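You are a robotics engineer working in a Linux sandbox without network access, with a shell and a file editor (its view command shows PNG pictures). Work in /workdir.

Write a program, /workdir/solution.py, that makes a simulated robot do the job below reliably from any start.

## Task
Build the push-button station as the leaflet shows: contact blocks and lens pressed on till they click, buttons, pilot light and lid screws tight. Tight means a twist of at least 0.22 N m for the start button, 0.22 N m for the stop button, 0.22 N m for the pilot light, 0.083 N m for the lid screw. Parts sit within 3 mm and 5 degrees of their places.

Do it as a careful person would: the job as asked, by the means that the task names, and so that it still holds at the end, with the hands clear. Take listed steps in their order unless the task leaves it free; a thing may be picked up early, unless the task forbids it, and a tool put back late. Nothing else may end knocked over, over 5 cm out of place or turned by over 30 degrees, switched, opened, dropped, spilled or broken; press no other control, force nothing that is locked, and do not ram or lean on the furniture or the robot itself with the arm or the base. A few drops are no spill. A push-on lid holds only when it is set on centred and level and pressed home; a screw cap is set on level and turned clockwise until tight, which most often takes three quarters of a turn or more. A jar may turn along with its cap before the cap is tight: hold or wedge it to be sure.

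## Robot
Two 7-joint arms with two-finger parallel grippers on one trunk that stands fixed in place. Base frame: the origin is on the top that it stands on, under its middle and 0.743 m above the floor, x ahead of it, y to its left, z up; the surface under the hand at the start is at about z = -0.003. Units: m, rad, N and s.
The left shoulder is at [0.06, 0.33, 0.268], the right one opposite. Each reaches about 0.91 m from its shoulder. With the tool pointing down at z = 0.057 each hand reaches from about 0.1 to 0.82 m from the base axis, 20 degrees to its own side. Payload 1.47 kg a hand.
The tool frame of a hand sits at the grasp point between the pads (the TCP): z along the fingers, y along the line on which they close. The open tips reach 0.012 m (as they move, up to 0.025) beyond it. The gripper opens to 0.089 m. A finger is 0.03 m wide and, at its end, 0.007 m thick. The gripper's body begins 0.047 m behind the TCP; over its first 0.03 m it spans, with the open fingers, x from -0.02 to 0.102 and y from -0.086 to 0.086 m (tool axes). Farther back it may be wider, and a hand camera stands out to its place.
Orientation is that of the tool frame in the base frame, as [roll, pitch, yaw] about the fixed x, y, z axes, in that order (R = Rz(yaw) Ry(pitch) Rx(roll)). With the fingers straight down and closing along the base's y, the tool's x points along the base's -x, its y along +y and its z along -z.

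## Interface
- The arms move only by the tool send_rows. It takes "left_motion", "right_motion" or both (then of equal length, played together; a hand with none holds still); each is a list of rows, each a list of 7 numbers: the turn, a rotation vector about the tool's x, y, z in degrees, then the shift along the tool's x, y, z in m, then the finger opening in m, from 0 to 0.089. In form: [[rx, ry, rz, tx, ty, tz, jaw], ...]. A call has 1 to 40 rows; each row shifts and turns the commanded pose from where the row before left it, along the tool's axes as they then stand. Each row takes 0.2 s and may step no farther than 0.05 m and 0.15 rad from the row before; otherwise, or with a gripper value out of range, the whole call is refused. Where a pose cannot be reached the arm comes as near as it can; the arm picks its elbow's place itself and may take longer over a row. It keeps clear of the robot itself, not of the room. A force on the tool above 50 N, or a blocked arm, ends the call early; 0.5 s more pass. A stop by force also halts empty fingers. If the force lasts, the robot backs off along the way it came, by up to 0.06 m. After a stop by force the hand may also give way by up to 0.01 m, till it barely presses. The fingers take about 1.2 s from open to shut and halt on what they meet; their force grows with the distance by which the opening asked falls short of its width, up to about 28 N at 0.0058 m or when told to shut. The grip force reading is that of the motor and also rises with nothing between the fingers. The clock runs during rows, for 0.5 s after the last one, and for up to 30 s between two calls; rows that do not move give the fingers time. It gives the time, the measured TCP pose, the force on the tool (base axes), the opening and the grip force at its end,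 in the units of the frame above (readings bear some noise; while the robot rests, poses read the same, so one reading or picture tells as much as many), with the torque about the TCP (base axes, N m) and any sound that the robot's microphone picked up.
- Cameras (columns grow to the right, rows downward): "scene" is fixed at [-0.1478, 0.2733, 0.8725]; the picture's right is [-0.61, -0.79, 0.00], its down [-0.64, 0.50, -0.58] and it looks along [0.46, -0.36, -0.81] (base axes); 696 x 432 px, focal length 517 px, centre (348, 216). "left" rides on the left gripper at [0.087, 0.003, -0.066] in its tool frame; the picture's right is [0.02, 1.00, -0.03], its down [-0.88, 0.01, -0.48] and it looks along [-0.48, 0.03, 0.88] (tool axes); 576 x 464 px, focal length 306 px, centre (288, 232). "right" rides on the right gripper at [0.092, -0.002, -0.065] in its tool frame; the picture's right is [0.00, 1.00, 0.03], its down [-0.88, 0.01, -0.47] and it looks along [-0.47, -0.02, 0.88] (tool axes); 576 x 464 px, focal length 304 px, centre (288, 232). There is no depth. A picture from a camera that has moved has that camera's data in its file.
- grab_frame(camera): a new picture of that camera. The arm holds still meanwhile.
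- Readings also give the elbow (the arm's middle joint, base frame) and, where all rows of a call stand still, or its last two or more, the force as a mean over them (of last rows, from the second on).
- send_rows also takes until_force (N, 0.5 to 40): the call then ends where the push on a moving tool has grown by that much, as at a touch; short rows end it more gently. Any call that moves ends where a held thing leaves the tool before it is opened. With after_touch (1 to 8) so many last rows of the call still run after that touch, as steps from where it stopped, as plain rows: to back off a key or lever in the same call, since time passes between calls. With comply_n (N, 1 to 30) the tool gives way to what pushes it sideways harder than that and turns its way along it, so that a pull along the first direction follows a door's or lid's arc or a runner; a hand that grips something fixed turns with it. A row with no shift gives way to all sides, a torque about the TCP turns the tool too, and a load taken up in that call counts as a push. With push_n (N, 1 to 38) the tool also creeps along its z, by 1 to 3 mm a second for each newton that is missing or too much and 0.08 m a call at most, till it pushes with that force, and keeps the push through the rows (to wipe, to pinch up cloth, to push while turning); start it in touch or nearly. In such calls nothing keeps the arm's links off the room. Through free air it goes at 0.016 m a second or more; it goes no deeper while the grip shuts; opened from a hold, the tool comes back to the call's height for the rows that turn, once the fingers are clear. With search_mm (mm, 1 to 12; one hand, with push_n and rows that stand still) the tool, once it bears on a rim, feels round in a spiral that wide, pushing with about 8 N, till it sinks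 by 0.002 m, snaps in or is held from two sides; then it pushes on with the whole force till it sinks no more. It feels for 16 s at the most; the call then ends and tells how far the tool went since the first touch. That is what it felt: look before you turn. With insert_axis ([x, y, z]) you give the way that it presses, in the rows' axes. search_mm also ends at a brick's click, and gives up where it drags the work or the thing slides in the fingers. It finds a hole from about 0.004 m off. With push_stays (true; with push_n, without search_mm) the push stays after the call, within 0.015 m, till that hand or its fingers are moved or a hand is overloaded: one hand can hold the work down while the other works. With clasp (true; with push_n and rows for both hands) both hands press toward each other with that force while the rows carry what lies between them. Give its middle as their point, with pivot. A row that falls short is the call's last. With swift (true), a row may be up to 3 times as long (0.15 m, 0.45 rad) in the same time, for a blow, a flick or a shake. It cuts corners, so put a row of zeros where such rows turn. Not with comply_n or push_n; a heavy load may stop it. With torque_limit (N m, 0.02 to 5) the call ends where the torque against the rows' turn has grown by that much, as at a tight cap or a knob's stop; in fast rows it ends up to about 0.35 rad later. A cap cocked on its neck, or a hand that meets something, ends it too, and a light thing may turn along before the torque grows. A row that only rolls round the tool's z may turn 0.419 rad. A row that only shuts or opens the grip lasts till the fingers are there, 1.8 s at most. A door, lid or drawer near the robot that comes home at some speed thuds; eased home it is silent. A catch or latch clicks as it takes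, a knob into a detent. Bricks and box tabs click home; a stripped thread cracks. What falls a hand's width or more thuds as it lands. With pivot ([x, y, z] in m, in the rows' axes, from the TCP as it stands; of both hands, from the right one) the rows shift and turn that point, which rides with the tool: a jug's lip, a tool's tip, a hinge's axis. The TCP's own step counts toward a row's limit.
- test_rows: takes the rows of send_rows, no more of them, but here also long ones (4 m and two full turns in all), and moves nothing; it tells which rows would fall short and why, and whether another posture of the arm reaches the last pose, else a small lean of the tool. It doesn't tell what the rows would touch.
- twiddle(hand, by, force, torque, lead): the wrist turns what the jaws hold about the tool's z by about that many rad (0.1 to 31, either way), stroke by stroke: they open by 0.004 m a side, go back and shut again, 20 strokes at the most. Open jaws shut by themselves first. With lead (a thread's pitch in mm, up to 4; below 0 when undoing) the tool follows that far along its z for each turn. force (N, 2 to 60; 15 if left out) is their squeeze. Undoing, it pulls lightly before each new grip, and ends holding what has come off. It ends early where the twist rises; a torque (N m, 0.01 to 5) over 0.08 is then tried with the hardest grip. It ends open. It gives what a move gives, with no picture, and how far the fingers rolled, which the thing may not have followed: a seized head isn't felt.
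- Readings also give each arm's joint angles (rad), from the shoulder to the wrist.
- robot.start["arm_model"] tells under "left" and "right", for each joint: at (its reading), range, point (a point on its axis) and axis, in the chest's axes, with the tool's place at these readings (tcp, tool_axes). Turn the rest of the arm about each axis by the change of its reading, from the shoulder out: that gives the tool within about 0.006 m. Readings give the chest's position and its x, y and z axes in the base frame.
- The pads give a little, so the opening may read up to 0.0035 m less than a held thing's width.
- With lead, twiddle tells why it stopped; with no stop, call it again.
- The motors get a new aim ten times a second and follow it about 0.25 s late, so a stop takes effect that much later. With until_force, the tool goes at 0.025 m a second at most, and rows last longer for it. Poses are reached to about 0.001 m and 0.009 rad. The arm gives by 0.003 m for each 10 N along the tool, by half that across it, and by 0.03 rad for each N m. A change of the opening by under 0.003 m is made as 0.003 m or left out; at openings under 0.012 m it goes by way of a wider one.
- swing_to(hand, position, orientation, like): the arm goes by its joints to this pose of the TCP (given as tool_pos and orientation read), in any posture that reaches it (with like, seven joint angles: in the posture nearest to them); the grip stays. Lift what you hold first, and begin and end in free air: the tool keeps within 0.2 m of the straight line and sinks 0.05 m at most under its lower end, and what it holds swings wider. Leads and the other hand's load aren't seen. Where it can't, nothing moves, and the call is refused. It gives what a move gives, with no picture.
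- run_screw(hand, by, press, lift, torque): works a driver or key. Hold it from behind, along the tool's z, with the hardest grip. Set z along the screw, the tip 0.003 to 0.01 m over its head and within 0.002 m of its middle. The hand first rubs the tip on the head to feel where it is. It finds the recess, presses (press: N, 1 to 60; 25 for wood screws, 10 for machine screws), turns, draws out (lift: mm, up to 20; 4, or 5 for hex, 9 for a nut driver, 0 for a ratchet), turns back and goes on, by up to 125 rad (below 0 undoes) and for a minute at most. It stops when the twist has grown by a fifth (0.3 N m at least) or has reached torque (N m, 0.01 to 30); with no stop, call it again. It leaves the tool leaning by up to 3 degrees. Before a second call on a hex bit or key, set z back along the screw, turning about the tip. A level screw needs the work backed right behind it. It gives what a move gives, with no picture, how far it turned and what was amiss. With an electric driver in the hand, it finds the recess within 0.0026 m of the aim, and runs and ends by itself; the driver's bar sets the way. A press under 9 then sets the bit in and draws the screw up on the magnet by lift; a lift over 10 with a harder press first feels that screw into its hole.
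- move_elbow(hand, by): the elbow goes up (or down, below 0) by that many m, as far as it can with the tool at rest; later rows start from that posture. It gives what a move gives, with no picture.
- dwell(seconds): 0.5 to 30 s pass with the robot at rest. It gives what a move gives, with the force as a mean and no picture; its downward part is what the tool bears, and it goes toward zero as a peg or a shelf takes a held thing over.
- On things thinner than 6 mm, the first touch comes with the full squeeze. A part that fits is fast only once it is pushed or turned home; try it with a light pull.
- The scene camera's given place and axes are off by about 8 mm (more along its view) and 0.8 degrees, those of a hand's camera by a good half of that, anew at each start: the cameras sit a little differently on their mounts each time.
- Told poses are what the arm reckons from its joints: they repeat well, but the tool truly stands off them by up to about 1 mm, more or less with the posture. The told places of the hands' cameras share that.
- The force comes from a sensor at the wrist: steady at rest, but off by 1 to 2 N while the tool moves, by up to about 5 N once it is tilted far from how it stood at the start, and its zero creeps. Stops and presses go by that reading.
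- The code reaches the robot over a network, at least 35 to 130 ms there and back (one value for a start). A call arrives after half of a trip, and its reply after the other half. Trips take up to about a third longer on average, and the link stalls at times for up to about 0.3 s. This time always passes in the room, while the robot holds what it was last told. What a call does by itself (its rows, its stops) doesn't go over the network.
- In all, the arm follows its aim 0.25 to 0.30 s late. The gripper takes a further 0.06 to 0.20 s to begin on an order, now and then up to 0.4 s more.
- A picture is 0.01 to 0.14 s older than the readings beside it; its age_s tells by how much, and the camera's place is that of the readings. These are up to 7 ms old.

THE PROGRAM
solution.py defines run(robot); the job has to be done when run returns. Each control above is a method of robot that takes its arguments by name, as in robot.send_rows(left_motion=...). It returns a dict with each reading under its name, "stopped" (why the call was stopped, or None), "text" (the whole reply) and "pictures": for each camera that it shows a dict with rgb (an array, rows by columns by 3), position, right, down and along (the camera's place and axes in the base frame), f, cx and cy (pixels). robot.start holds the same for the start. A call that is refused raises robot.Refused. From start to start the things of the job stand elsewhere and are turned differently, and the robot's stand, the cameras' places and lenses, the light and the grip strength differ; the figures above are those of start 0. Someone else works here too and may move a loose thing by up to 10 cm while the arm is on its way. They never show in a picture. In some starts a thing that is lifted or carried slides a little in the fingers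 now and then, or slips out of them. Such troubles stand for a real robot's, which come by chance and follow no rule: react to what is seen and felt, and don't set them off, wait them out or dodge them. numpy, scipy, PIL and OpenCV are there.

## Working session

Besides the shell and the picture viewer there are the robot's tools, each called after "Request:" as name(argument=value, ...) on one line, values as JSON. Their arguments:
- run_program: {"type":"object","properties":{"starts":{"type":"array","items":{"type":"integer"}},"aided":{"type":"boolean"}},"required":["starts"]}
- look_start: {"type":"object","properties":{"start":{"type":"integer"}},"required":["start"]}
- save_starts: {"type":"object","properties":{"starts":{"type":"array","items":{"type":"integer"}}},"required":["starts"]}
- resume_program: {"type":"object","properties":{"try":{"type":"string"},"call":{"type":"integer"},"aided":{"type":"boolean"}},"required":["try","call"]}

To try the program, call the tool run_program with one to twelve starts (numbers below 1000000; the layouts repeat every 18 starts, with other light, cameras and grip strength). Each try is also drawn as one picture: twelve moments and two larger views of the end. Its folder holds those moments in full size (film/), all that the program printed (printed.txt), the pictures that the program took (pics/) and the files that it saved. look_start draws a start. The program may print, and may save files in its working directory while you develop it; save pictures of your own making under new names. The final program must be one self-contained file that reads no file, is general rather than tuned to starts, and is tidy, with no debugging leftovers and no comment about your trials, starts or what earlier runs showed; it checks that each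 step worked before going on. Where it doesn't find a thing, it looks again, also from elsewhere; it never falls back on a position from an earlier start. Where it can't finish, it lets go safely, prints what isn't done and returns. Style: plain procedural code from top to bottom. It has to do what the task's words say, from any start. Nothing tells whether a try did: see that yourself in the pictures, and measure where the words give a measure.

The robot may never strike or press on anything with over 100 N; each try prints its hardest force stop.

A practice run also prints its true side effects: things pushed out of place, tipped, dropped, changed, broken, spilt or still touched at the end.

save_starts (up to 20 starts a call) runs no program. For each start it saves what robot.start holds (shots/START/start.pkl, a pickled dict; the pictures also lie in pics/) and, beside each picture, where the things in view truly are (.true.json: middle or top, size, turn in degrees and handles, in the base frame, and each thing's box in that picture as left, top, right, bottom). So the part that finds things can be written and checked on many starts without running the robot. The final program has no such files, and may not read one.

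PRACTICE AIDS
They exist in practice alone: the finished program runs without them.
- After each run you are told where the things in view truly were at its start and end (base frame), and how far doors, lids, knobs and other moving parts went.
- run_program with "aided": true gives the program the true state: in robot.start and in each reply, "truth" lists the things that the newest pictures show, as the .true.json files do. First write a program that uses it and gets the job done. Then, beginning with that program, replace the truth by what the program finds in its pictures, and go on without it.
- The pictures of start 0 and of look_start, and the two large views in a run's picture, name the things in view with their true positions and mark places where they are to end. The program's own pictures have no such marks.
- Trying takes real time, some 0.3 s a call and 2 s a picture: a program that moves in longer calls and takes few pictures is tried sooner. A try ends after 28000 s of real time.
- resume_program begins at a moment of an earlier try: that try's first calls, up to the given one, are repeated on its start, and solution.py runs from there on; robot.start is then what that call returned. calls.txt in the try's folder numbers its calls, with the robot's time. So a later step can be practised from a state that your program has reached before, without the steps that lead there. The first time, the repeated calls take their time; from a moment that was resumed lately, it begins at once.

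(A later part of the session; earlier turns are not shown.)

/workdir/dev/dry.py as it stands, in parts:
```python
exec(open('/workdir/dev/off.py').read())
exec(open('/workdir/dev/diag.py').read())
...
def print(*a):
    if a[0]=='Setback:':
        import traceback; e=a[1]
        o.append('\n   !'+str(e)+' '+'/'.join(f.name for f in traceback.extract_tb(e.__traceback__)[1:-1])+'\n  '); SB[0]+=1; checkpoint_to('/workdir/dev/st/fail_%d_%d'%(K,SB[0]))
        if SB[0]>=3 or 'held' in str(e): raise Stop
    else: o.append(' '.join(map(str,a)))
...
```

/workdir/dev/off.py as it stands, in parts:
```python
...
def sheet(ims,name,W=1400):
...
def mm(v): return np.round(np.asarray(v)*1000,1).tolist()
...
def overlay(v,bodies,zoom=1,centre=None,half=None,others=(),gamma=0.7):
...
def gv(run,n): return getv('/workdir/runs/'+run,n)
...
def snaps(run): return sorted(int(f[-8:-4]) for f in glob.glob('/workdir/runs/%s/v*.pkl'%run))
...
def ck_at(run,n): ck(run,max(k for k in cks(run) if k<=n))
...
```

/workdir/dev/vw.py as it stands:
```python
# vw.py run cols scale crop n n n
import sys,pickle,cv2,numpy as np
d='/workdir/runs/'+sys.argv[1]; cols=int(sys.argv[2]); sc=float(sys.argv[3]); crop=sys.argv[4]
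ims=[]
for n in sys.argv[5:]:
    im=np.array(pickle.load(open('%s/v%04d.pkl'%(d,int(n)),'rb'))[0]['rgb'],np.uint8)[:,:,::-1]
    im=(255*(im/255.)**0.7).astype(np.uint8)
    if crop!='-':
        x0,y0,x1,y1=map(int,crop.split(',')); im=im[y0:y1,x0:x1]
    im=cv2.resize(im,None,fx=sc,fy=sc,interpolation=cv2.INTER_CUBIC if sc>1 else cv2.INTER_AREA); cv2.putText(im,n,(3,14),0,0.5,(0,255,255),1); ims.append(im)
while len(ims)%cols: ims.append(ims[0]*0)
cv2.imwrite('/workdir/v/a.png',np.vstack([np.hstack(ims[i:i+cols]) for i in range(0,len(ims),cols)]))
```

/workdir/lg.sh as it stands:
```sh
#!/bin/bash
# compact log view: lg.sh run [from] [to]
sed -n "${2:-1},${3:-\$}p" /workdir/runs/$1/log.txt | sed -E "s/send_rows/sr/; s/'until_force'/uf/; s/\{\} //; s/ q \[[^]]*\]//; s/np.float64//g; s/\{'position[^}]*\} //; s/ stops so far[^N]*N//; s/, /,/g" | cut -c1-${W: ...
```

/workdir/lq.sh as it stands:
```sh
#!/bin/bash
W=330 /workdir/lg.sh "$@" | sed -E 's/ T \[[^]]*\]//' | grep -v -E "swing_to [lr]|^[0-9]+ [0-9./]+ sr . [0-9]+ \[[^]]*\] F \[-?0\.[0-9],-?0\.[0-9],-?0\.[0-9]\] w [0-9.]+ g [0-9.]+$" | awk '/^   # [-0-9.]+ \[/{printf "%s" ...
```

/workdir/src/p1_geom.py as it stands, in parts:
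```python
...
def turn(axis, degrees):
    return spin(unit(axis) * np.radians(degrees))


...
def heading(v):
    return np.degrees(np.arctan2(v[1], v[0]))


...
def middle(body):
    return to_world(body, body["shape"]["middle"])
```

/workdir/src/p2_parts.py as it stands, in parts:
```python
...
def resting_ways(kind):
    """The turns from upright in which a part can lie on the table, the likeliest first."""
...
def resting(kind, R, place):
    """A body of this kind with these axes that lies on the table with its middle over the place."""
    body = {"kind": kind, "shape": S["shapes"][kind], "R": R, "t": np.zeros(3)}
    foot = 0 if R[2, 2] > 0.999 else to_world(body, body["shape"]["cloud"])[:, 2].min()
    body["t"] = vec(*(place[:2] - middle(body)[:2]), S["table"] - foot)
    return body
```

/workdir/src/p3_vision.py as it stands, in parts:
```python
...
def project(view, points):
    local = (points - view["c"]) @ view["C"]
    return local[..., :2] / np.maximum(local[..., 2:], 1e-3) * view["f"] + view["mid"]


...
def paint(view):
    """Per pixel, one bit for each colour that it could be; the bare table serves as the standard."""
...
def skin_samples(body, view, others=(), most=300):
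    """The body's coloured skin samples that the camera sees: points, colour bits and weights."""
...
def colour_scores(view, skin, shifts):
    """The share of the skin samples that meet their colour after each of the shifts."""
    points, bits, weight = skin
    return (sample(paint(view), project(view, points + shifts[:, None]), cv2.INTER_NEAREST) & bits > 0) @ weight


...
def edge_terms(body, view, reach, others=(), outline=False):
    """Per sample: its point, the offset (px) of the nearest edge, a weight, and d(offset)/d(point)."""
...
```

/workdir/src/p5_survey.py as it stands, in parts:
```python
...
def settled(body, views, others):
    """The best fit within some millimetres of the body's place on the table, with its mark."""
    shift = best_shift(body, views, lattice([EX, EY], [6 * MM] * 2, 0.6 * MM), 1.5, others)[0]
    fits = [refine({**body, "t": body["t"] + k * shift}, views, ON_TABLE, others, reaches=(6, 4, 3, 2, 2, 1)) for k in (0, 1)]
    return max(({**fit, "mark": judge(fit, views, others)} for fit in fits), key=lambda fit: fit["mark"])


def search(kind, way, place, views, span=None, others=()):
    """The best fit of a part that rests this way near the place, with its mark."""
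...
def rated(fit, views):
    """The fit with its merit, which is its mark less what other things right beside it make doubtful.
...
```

```bash
cd /workdir && W=190 ./lg.sh 041_start0 600 607; ./lq.sh 041_start0 255 284 | cut -c1-150; python dev/vw.py 041_start0 3 1 100,30,480,400 $(python - <<'E'
import glob
n=sorted(int(f[-8:-4]) for f in glob.glob('/workdir/runs/041_start0/v*.pkl'))
print([k for k in n if k<200][-1],297,[k for k in n if k<447][-1])
E
)
```

```text
442 768.0/1254 swing_to r 0 [496.1,-412.5,245.8] F [0.2,0.4,-0.7] T [-0.07,0.03,0.01] w 0.044 g 0.0
443 770.0/1260 swing_to r 0 [276.3,29.4,148.3] F [1.0,0.6,-1.0] T [-0.09,0.16,0.01] w 0.044 g 0.0
444 771.8/1265 sr r 1 [277.2,30.1,148.3] F [0.6,0.5,-0.9] T [-0.08,0.1,0.01] w 0.0392 g 0.1
445 snap right 1266
   # refit box [-0.4,-1.1,0.3] -0.2 0.55
446 772.8/1268 sr r 1 [277.1,29.7,117.8] F [0.7,0.6,-0.7] T [-0.09,0.1,0.01] w 0.0392 g 0.0
447 774.5/1274 sr r 3 {uf: 7.0} [276.5,30.1,101.4] F [0.4,0.8,-0.3] T [-0.1,0.11,0.0] w 0.0392 g 0.0 stopped in row 3 (right hand): TOUCH
!! Setback: the fingers did not get to the start button

173 snap right 417
   # inhand start button [-0.3,0.2,-0.4] [0.0,-0.2,0.0] 0.37
   # refit box [-0.1,-1.6,0.0] -0.1 0.7
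175 322.2/420 sr r 1 {uf: 7.0} [275.1,30.5,99.9] F [0.0,0.3,-0.5] w 0.0296 g 27.8
176 325.4/425 sr r 13 {uf: 4.0} [275.1,31.1,88.3] F [-0.3,-1.0,2.3] w 0.0296 g 28.0
   # over start button [0.2,0.4,4.1] 
   # over start button [0.2,0.4,4.1] 
180 330.3/430 sr r 1 [274.9,31.7,87.2] F [-1.0,-1.6,6.1] w 0.03 g 27.6
181 338.9/448 sr r 26 {'torque_limit': 0.08} [275.2,31.1,86.0] F [-1.0,-1.2,4.5] w 0.03 g 27.8
182 339.6/449 sr r 1 [274.8,30.3,86.0] F [-0.4,-0.4,1.1] w 0.03 g 27.9
186 346.1/456 sr r 1 [275.0,31.8,85.8] F [-0.4,-0.5,5.3] w 0.0296 g 28.0
187 354.9/475 sr r 26 {'torque_limit': 0.08} [275.0,32.0,84.4] F [0.4,0.7,3.8] w 0.0296 g 28.5
191 snap right 480
   # over start button [-0.6,0.1,0.0] seen
   # sits start button True 1 0.58
   # TRUE [('button box b',[271.0,-19.0,24.0],-91.0,0),('green legend',[268.0,32.0,56.0],-91.0,0),('start button',[274.0,31.0,62.0],-148.0,0)]
CHECKPOINT 191
```

View /workdir/v/a.png

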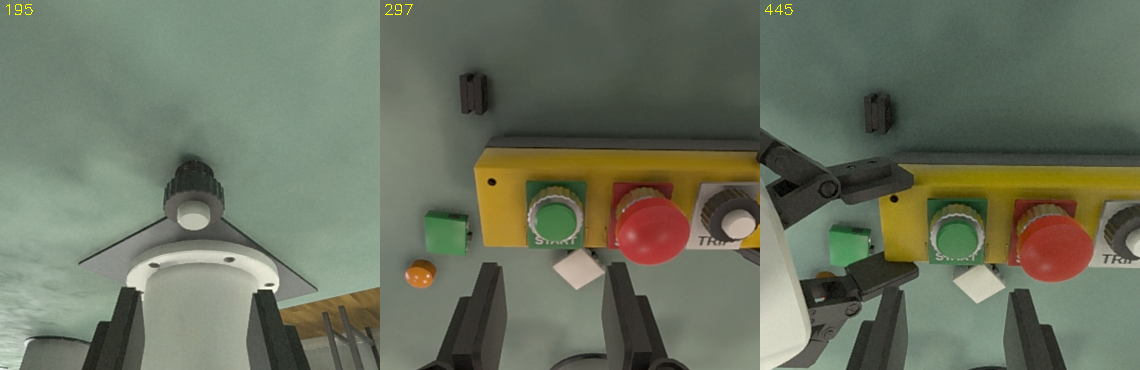

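```bash
cd /workdir && f(){ sed -n "$2,$3p" runs/$1/log.txt | sed -E "s/ T \[[^]]*\]//; s/ F \[[^]]*\]//; s/, /,/g; s/send_rows/sr/; s/ [0-9.]+\/[0-9]+ / /" | cut -c1-270; }; f 041_start0 575 592; echo; n=$(grep -n "^186 " runs/041_start8/log.txt | cut -d: -f1); f 041_start8 $((n-4)) $((n+18)); echo; n=$(grep -n "^533 " runs/041_start8/log.txt | cut -d: -f1); f 041_start8 $((n-4)) $((n+18))
```

```text
== tighten_button start button cpu 94
425 swing_to r 0 {'position': [0.393,-0.424,0.341]} [392.8,-422.8,340.8] w 0.044 g 0.0 q [-0.26,-0.45,-0.01,2.15,-0.0,1.44,0.47]
426 swing_to r 0 {'position': [0.136,-0.763,0.348]} [137.4,-762.6,348.6] w 0.044 g 0.1 q [-1.38,-0.13,-0.01,1.84,-0.0,1.44,0.0]
427 sr l 1 {} [275.2,76.3,49.9] w 0.074 g 0.0 q [0.87,-0.12,-0.11,2.84,1.58,0.44,0.78]
428 sr l 3 {} [275.3,76.4,110.0] w 0.074 g 0.1 q [0.78,-0.4,-0.06,2.92,1.13,0.48,1.25]
429 swing_to l 0 {'position': [0.478,0.386,0.236]} [478.0,386.0,235.8] w 0.074 g 0.1 q [-0.28,-0.27,-0.05,2.38,0.56,0.95,0.62]
430 swing_to l 0 {'position': [0.137,0.763,0.348]} [135.5,762.3,348.2] w 0.074 g 0.1 q [-1.39,-0.14,-0.01,1.85,0.0,1.43,-0.0]
431 swing_to r 0 {'position': [0.387,-0.442,0.341]} [386.6,-441.8,341.2] w 0.044 g 0.1 q [-0.33,-0.46,0.0,2.15,-0.0,1.44,0.69]
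- swing_to REFUSED it found no way there; nothing moved [265.1,-117.0,110.0] [0.73,-0.61,-0.11,3.07,1.01,0.48,1.37]
432 swing_to r 0 {'position': [0.388,-0.202,0.229]} [388.7,-201.4,229.2] w 0.044 g 0.1 q [0.19,-0.52,-0.05,2.61,0.5,0.96,1.03]
- swing_to REFUSED it found no way there; nothing moved [265.1,-117.0,110.0] [0.73,-0.61,-0.11,3.07,1.01,0.48,1.37]
!! Setback: the right arm did not get through
CHECKPOINT 432
== tighten_button start button cpu 95
433 sr r 5 {} [387.9,-201.7,279.4] w 0.044 g 0.1 q [0.17,-0.57,-0.04,2.5,0.46,1.11,1.1]
434 swing_to r 0 {'position': [0.403,-0.521,0.316]} [403.4,-521.2,315.6] w 0.044 g 0.1 q [-0.59,-0.35,-0.04,2.17,0.23,1.27,0.55]
435 swing_to r 0 {'position': [0.136,-0.763,0.348]} [135.9,-762.8,348.1] w 0.044 g 0.0 q [-1.4,-0.13,-0.0,1.84,0.0,1.43,-0.0]
436 swing_to l 0 {'position': [0.458,0.385,0.233]} [458.2,385.3,233.5] w 0.0744 g 0.0 q [-0.44,-0.25,-0.03,2.39,0.75,1.12,0.36]

== install pilot button cpu 66
   # plancpu 8.9
   # take pilot button 5.13 left [216.3,-341.5,14.6] grip [2.6,0.7,33.9] w 33.3 lean 12 12 to [366.0,94.0,-3.4]
185 swing_to r 0 {'position': [0.406,-0.329,0.341]} [406.5,-329.1,340.3] w 0.0407 g 0.1 q [0.0,-0.44,0.0,2.15,0.0,1.44,1.46]
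186 swing_to r 0 {'position': [0.137,-0.763,0.348]} [135.7,-762.9,348.1] w 0.0407 g 0.0 q [-1.4,-0.13,0.0,1.84,0.0,1.43,-0.0]
187 swing_to l 0 {'position': [0.405,0.352,0.341]} [405.2,352.8,340.8] w 0.0889 g 0.1 q [-0.07,-0.45,0.0,2.15,0.0,1.44,0.71]
188 swing_to l 0 {'position': [0.498,-0.001,0.281]} [497.6,-2.1,280.9] w 0.0889 g 0.0 q [0.58,0.26,0.04,1.57,0.09,1.34,1.08]
- swing_to REFUSED it found no way there; nothing moved [218.9,-340.8,95.8] [1.26,0.95,0.03,1.0,0.2,1.21,1.43]
189 swing_to l 0 {'position': [0.404,-0.2,0.2]} [404.7,-199.8,200.1] w 0.0889 g 0.0 q [0.91,0.61,0.04,1.28,0.14,1.27,1.26]
- swing_to REFUSED it found no way there; nothing moved [218.9,-340.8,95.8] [1.26,0.95,0.03,1.0,0.2,1.21,1.43]
!! Setback: the left arm did not get through
CHECKPOINT 189
== install pilot button cpu 75
190 sr l 5 {} [404.4,-199.6,250.0] w 0.0889 g 0.0 q [0.91,0.6,0.04,1.16,0.13,1.4,1.28]
   # plancpu 10.9
   # take pilot button 5.84 left [216.3,-341.5,14.7] grip [0.0,0.0,41.6] w 33.3 lean 0 0 to 120
- swing_to REFUSED it found no way there; nothing moved [226.3,-328.6,116.7] [1.32,0.86,-0.0,1.09,0.0,1.19,-0.02]
191 swing_to l 0 {'position': [0.325,-0.273,0.184]} [325.4,-273.9,184.4] w 0.0889 g 0.0 q [1.1,0.74,0.04,1.11,0.06,1.3,0.63]
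- swing_to REFUSED it found no way there; nothing moved [226.3,-328.6,116.7] [1.32,0.86,-0.0,1.09,0.0,1.19,-0.02]
!! Setback: the left arm did not get through
CHECKPOINT 191
== install stop button cpu 86
192 sr l 6 {} [324.9,-274.0,233.6] w 0.0889 g 0.1 q [1.1,0.74,0.04,0.97,0.05,1.45,0.65]

== install screw cpu 130
   # plancpu 0.9
   # take screw 3.25 right [411.3,-322.1,0.6] grip [-19.1,-0.0,28.0] w 10.1 lean 0 80 to 300
532 swing_to r 0 {'position': [0.384,-0.208,0.341]} [383.5,-208.3,340.7] w 0.0156 g 0.1 q [0.38,-0.45,-0.02,2.15,-0.0,1.44,-2.15]
533 swing_to r 0 {'position': [0.404,-0.309,0.088]} [404.6,-309.6,88.0] w 0.0156 g 0.0 q [0.09,-0.16,-0.04,2.67,-0.01,0.63,-1.98]
534 sr r 1 {} [404.5,-309.5,87.9] w 0.0217 g 0.1 q [0.09,-0.16,-0.04,2.67,-0.01,0.63,-1.98]
535 snap right 1693
   # refit screw [-5.8,6.7,-0.0] -0.9 0.3
536 sr r 1 {} [399.2,-302.0,67.8] w 0.0217 g 0.1 q [0.1,-0.12,-0.02,2.7,-0.01,0.55,-1.95]
537 sr r 5 {'until_force': 7.0} [398.3,-301.9,25.4] w 0.0217 g 0.0 q [0.1,0.03,-0.02,2.72,0.0,0.39,-1.95]
538 sr r 7 {'until_force': 4.0} [399.5,-301.7,21.6] w 0.0217 g 0.1 q [0.1,0.05,-0.02,2.72,0.0,0.38,-1.95] stopped in row 7 (right hand): TOUCH
539 sr r 1 {} [398.4,-302.4,22.3] w 0.0217 g 0.1 q [0.1,0.04,-0.02,2.72,0.02,0.39,-1.98]
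540 sr r 1 {} [398.2,-301.9,22.7] w 0.0042 g 25.4 q [0.1,0.04,-0.02,2.72,0.01,0.38,-1.97]
!! Setback: the fingers missed the screw
CHECKPOINT 540
== install screw cpu 131
541 sr r 1 {} [398.2,-301.9,22.7] w 0.0141 g 0.1 q [0.1,0.04,-0.02,2.72,0.01,0.38,-1.97]
542 sr r 6 {} [397.4,-302.0,72.9] w 0.0141 g 0.0 q [0.1,-0.14,-0.02,2.7,0.0,0.57,-1.96]
543 sr r 1 {} [396.6,-302.1,86.5] w 0.0141 g 0.1 q [0.1,-0.18,-0.02,2.7,-0.0,0.63,-1.96]
544 swing_to r 0 {'position': [0.404,-0.312,0.199]} [403.7,-312.0,199.1] w 0.0141 g 0.0 q [-0.04,-0.42,-0.04,2.55,0.27,1.0,-1.62]
545 snap right 1702
546 swing_to r 0 {'position': [0.402,-0.314,0.199]} [401.7,-313.4,198.9] w 0.0141 g 0.1 q [-0.06,-0.29,-0.01,2.42,0.21,1.17,-2.27]
547 snap right 1704
```

```bash
cd /workdir && grep -E "^==|^!!|# inspect|# take" runs/041_start8/log.txt | awk '/missed the screw/{f=1} f' | cut -c1-140 | head -40; python dev/vw.py 041_start8 4 1.7 188,132,388,332 535 545 547 549
```

```text
!! Setback: the fingers missed the screw
== install screw cpu 131
   # inspect screw [407.0, -318.6, 0.5] 0.24 [407.8, -318.2, 0.6] [-0.98, 0.0, 0.17] cpu 0.6
   # inspect screw [317.4, -524.0, 0.5] 0.08 [318.1, -522.3, 0.6] [-0.98, 0.0, 0.17] cpu 0.8
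   # inspect screw [478.3, -447.3, 0.5] 0.08 [480.2, -462.5, 0.5] [-0.98, -0.0, 0.17] cpu 0.7
   # inspect screw [410.9, -323.0, 0.6] 0.24 [405.7, -318.5, 0.4] [-0.98, 0.0, 0.17] cpu 0.7
   # inspect screw [123.8, 63.4, 0.6] 0.17 [118.5, 71.8, 0.6] [-0.98, -0.0, 0.17] cpu 0.7
   # inspect screw [409.2, -317.0, 0.5] 0.29 [406.8, -317.2, 0.4] [-0.98, 0.0, 0.17] cpu 0.7
   # inspect screw [137.3, 272.8, 0.5] 0.28 [138.2, 273.3, 0.6] [-0.98, 0.0, 0.17] cpu 0.8
   # inspect screw [73.4, 265.6, 0.5] 0.27 [99.3, 271.4, 0.6] [-0.98, -0.0, 0.17] cpu 0.5
!! Setback: the screw was not found
== install screw cpu 151
   # inspect screw [409.6, -321.2, 0.5] 0.34 [405.9, -317.4, 0.5] [-0.98, -0.0, 0.17] cpu 0.7
   # take screw 3.17 right [405.9, -317.4, 0.5] grip [-19.1, -0.0, 28.0] w 10.1 lean 0 80 to 300
== tighten_screws  cpu 158
!! Setback: the box is not where it was
```

View /workdir/v/a.png

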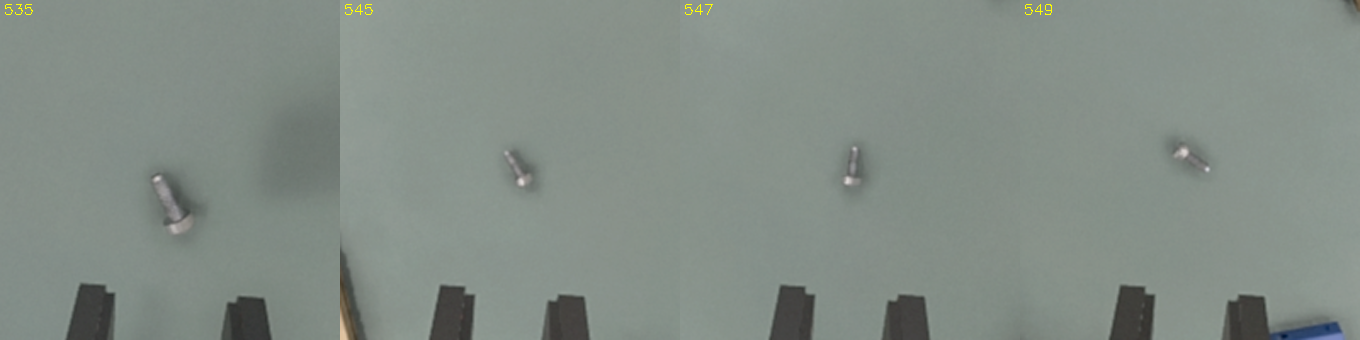

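```bash
cd /workdir && export OMP_NUM_THREADS=1 && grep -B4 "# inspect screw" runs/041_start8/log.txt | grep -E "snap|inspect" | cut -c1-60 | tr '\n' ';'; cat > dev/x.py <<'E'
exec(open('dev/off.py').read())
r='041_start8'; ck_at(r,533)
for p in S['parts']:
    if p['kind']=='screw': print(mm(middle(p)),heading(p['R'][:,2]),p.get('mark'),p.get('merit'))
way=resting_ways('screw')[0]; place=vec(.407,-.317,0); sn=snaps(r); ims=[]
i=sn.index(549)
for ns in ([535],[545,547,549],sn[i+1:i+4]):
    vs=[gv(r,n) for n in ns]; f=rated(search('screw',way,place,vs),vs); print(ns,mm(middle(f)),round(heading(f['R'][:,2])),round(f['mark'],2),round(f['merit'],2))
    g=settled(resting('screw',turn(EZ,180)@f['R'],middle(f)),vs,[]); print('   rev',mm(middle(g)),round(g['mark'],2))
    for b in (f,g): print('     ',[(round(edge_terms(b,v,3)[2].mean(),2),round(colour_scores(v,skin_samples(b,v),np.zeros((1,3)))[0],2)) for v in vs])
    ims.append(overlay(vs[0],[f],5,place,40)); c=np.int32(project(vs[0],place)); ims.append(cv2.resize(np.uint8(paint(vs[0])[c[1]-40:c[1]+40,c[0]-40:c[0]+40]&bit('metal')>0)*255,None,fx=3,fy=3))
sheet(ims,'a',1300)
E
python dev/x.py | sed 's/np.float64//g'
```

```text
555 snap right 1716;558 snap right 1720;   # inspect screw [407.0, -318.6, 0.5] 0.24 [407.8, -318.2,;570 snap right 1733;   # inspect screw [317.4, -524.0, 0.5] 0.08 [318.1, -522.3,;579 snap right 1743;582 snap right 1745;   # inspect screw [478.3, -447.3, 0.5] 0.08 [480.2, -462.5,;614 snap right 1785;617 snap right 1789;   # inspect screw [410.9, -323.0, 0.6] 0.24 [405.7, -318.5,;630 snap left 1809;   # inspect screw [123.8, 63.4, 0.6] 0.17 [118.5, 71.8, 0.6;667 snap right 1852;670 snap right 1857;   # inspect screw [409.2, -317.0, 0.5] 0.29 [406.8, -317.2,;677 snap left 1867;679 snap left 1870;   #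 inspect screw [137.3, 272.8, 0.5] 0.28 [138.2, 273.3, 0;681 snap left 1873;683 snap left 1876;   # inspect screw [73.4, 265.6, 0.5] 0.27 [99.3, 271.4, 0.6;720 snap right 1924;723 snap right 1928;   # inspect screw [409.6, -321.2, 0.5] 0.34 [405.9, -317.4,;[278.7, 222.8, 53.7] 0.0 0.4790225559453786 0.5055154740325056
[411.3, -322.1, 0.6] 117.6296062043456 0.2788418782589385 0.277014552918662
[535] [406.3, -315.3, 0.5] -36 0.51 0.51
   rev [408.4, -316.6, 0.5] 0.34
      [((0.52), (1.0))]
      [((0.37), (0.95))]
[545, 547, 549] [405.6, -318.1, 0.5] 105 0.33 0.33
   rev [405.3, -317.8, 0.5] 0.38
      [((0.5), (0.87)), ((0.41), (0.91)), ((0.28), (0.85))]
      [((0.52), (0.86)), ((0.55), (0.83)), ((0.35), (0.78))]
[552, 555, 558] [405.9, -317.6, 0.4] -62 0.38 0.38
   rev [406.2, -318.5, 0.5] 0.24
      [((0.46), (1.0)), ((0.48), (0.79)), ((0.35), (0.95))]
      [((0.34), (0.9)), ((0.25), (0.89)), ((0.25), (0.9))]
```

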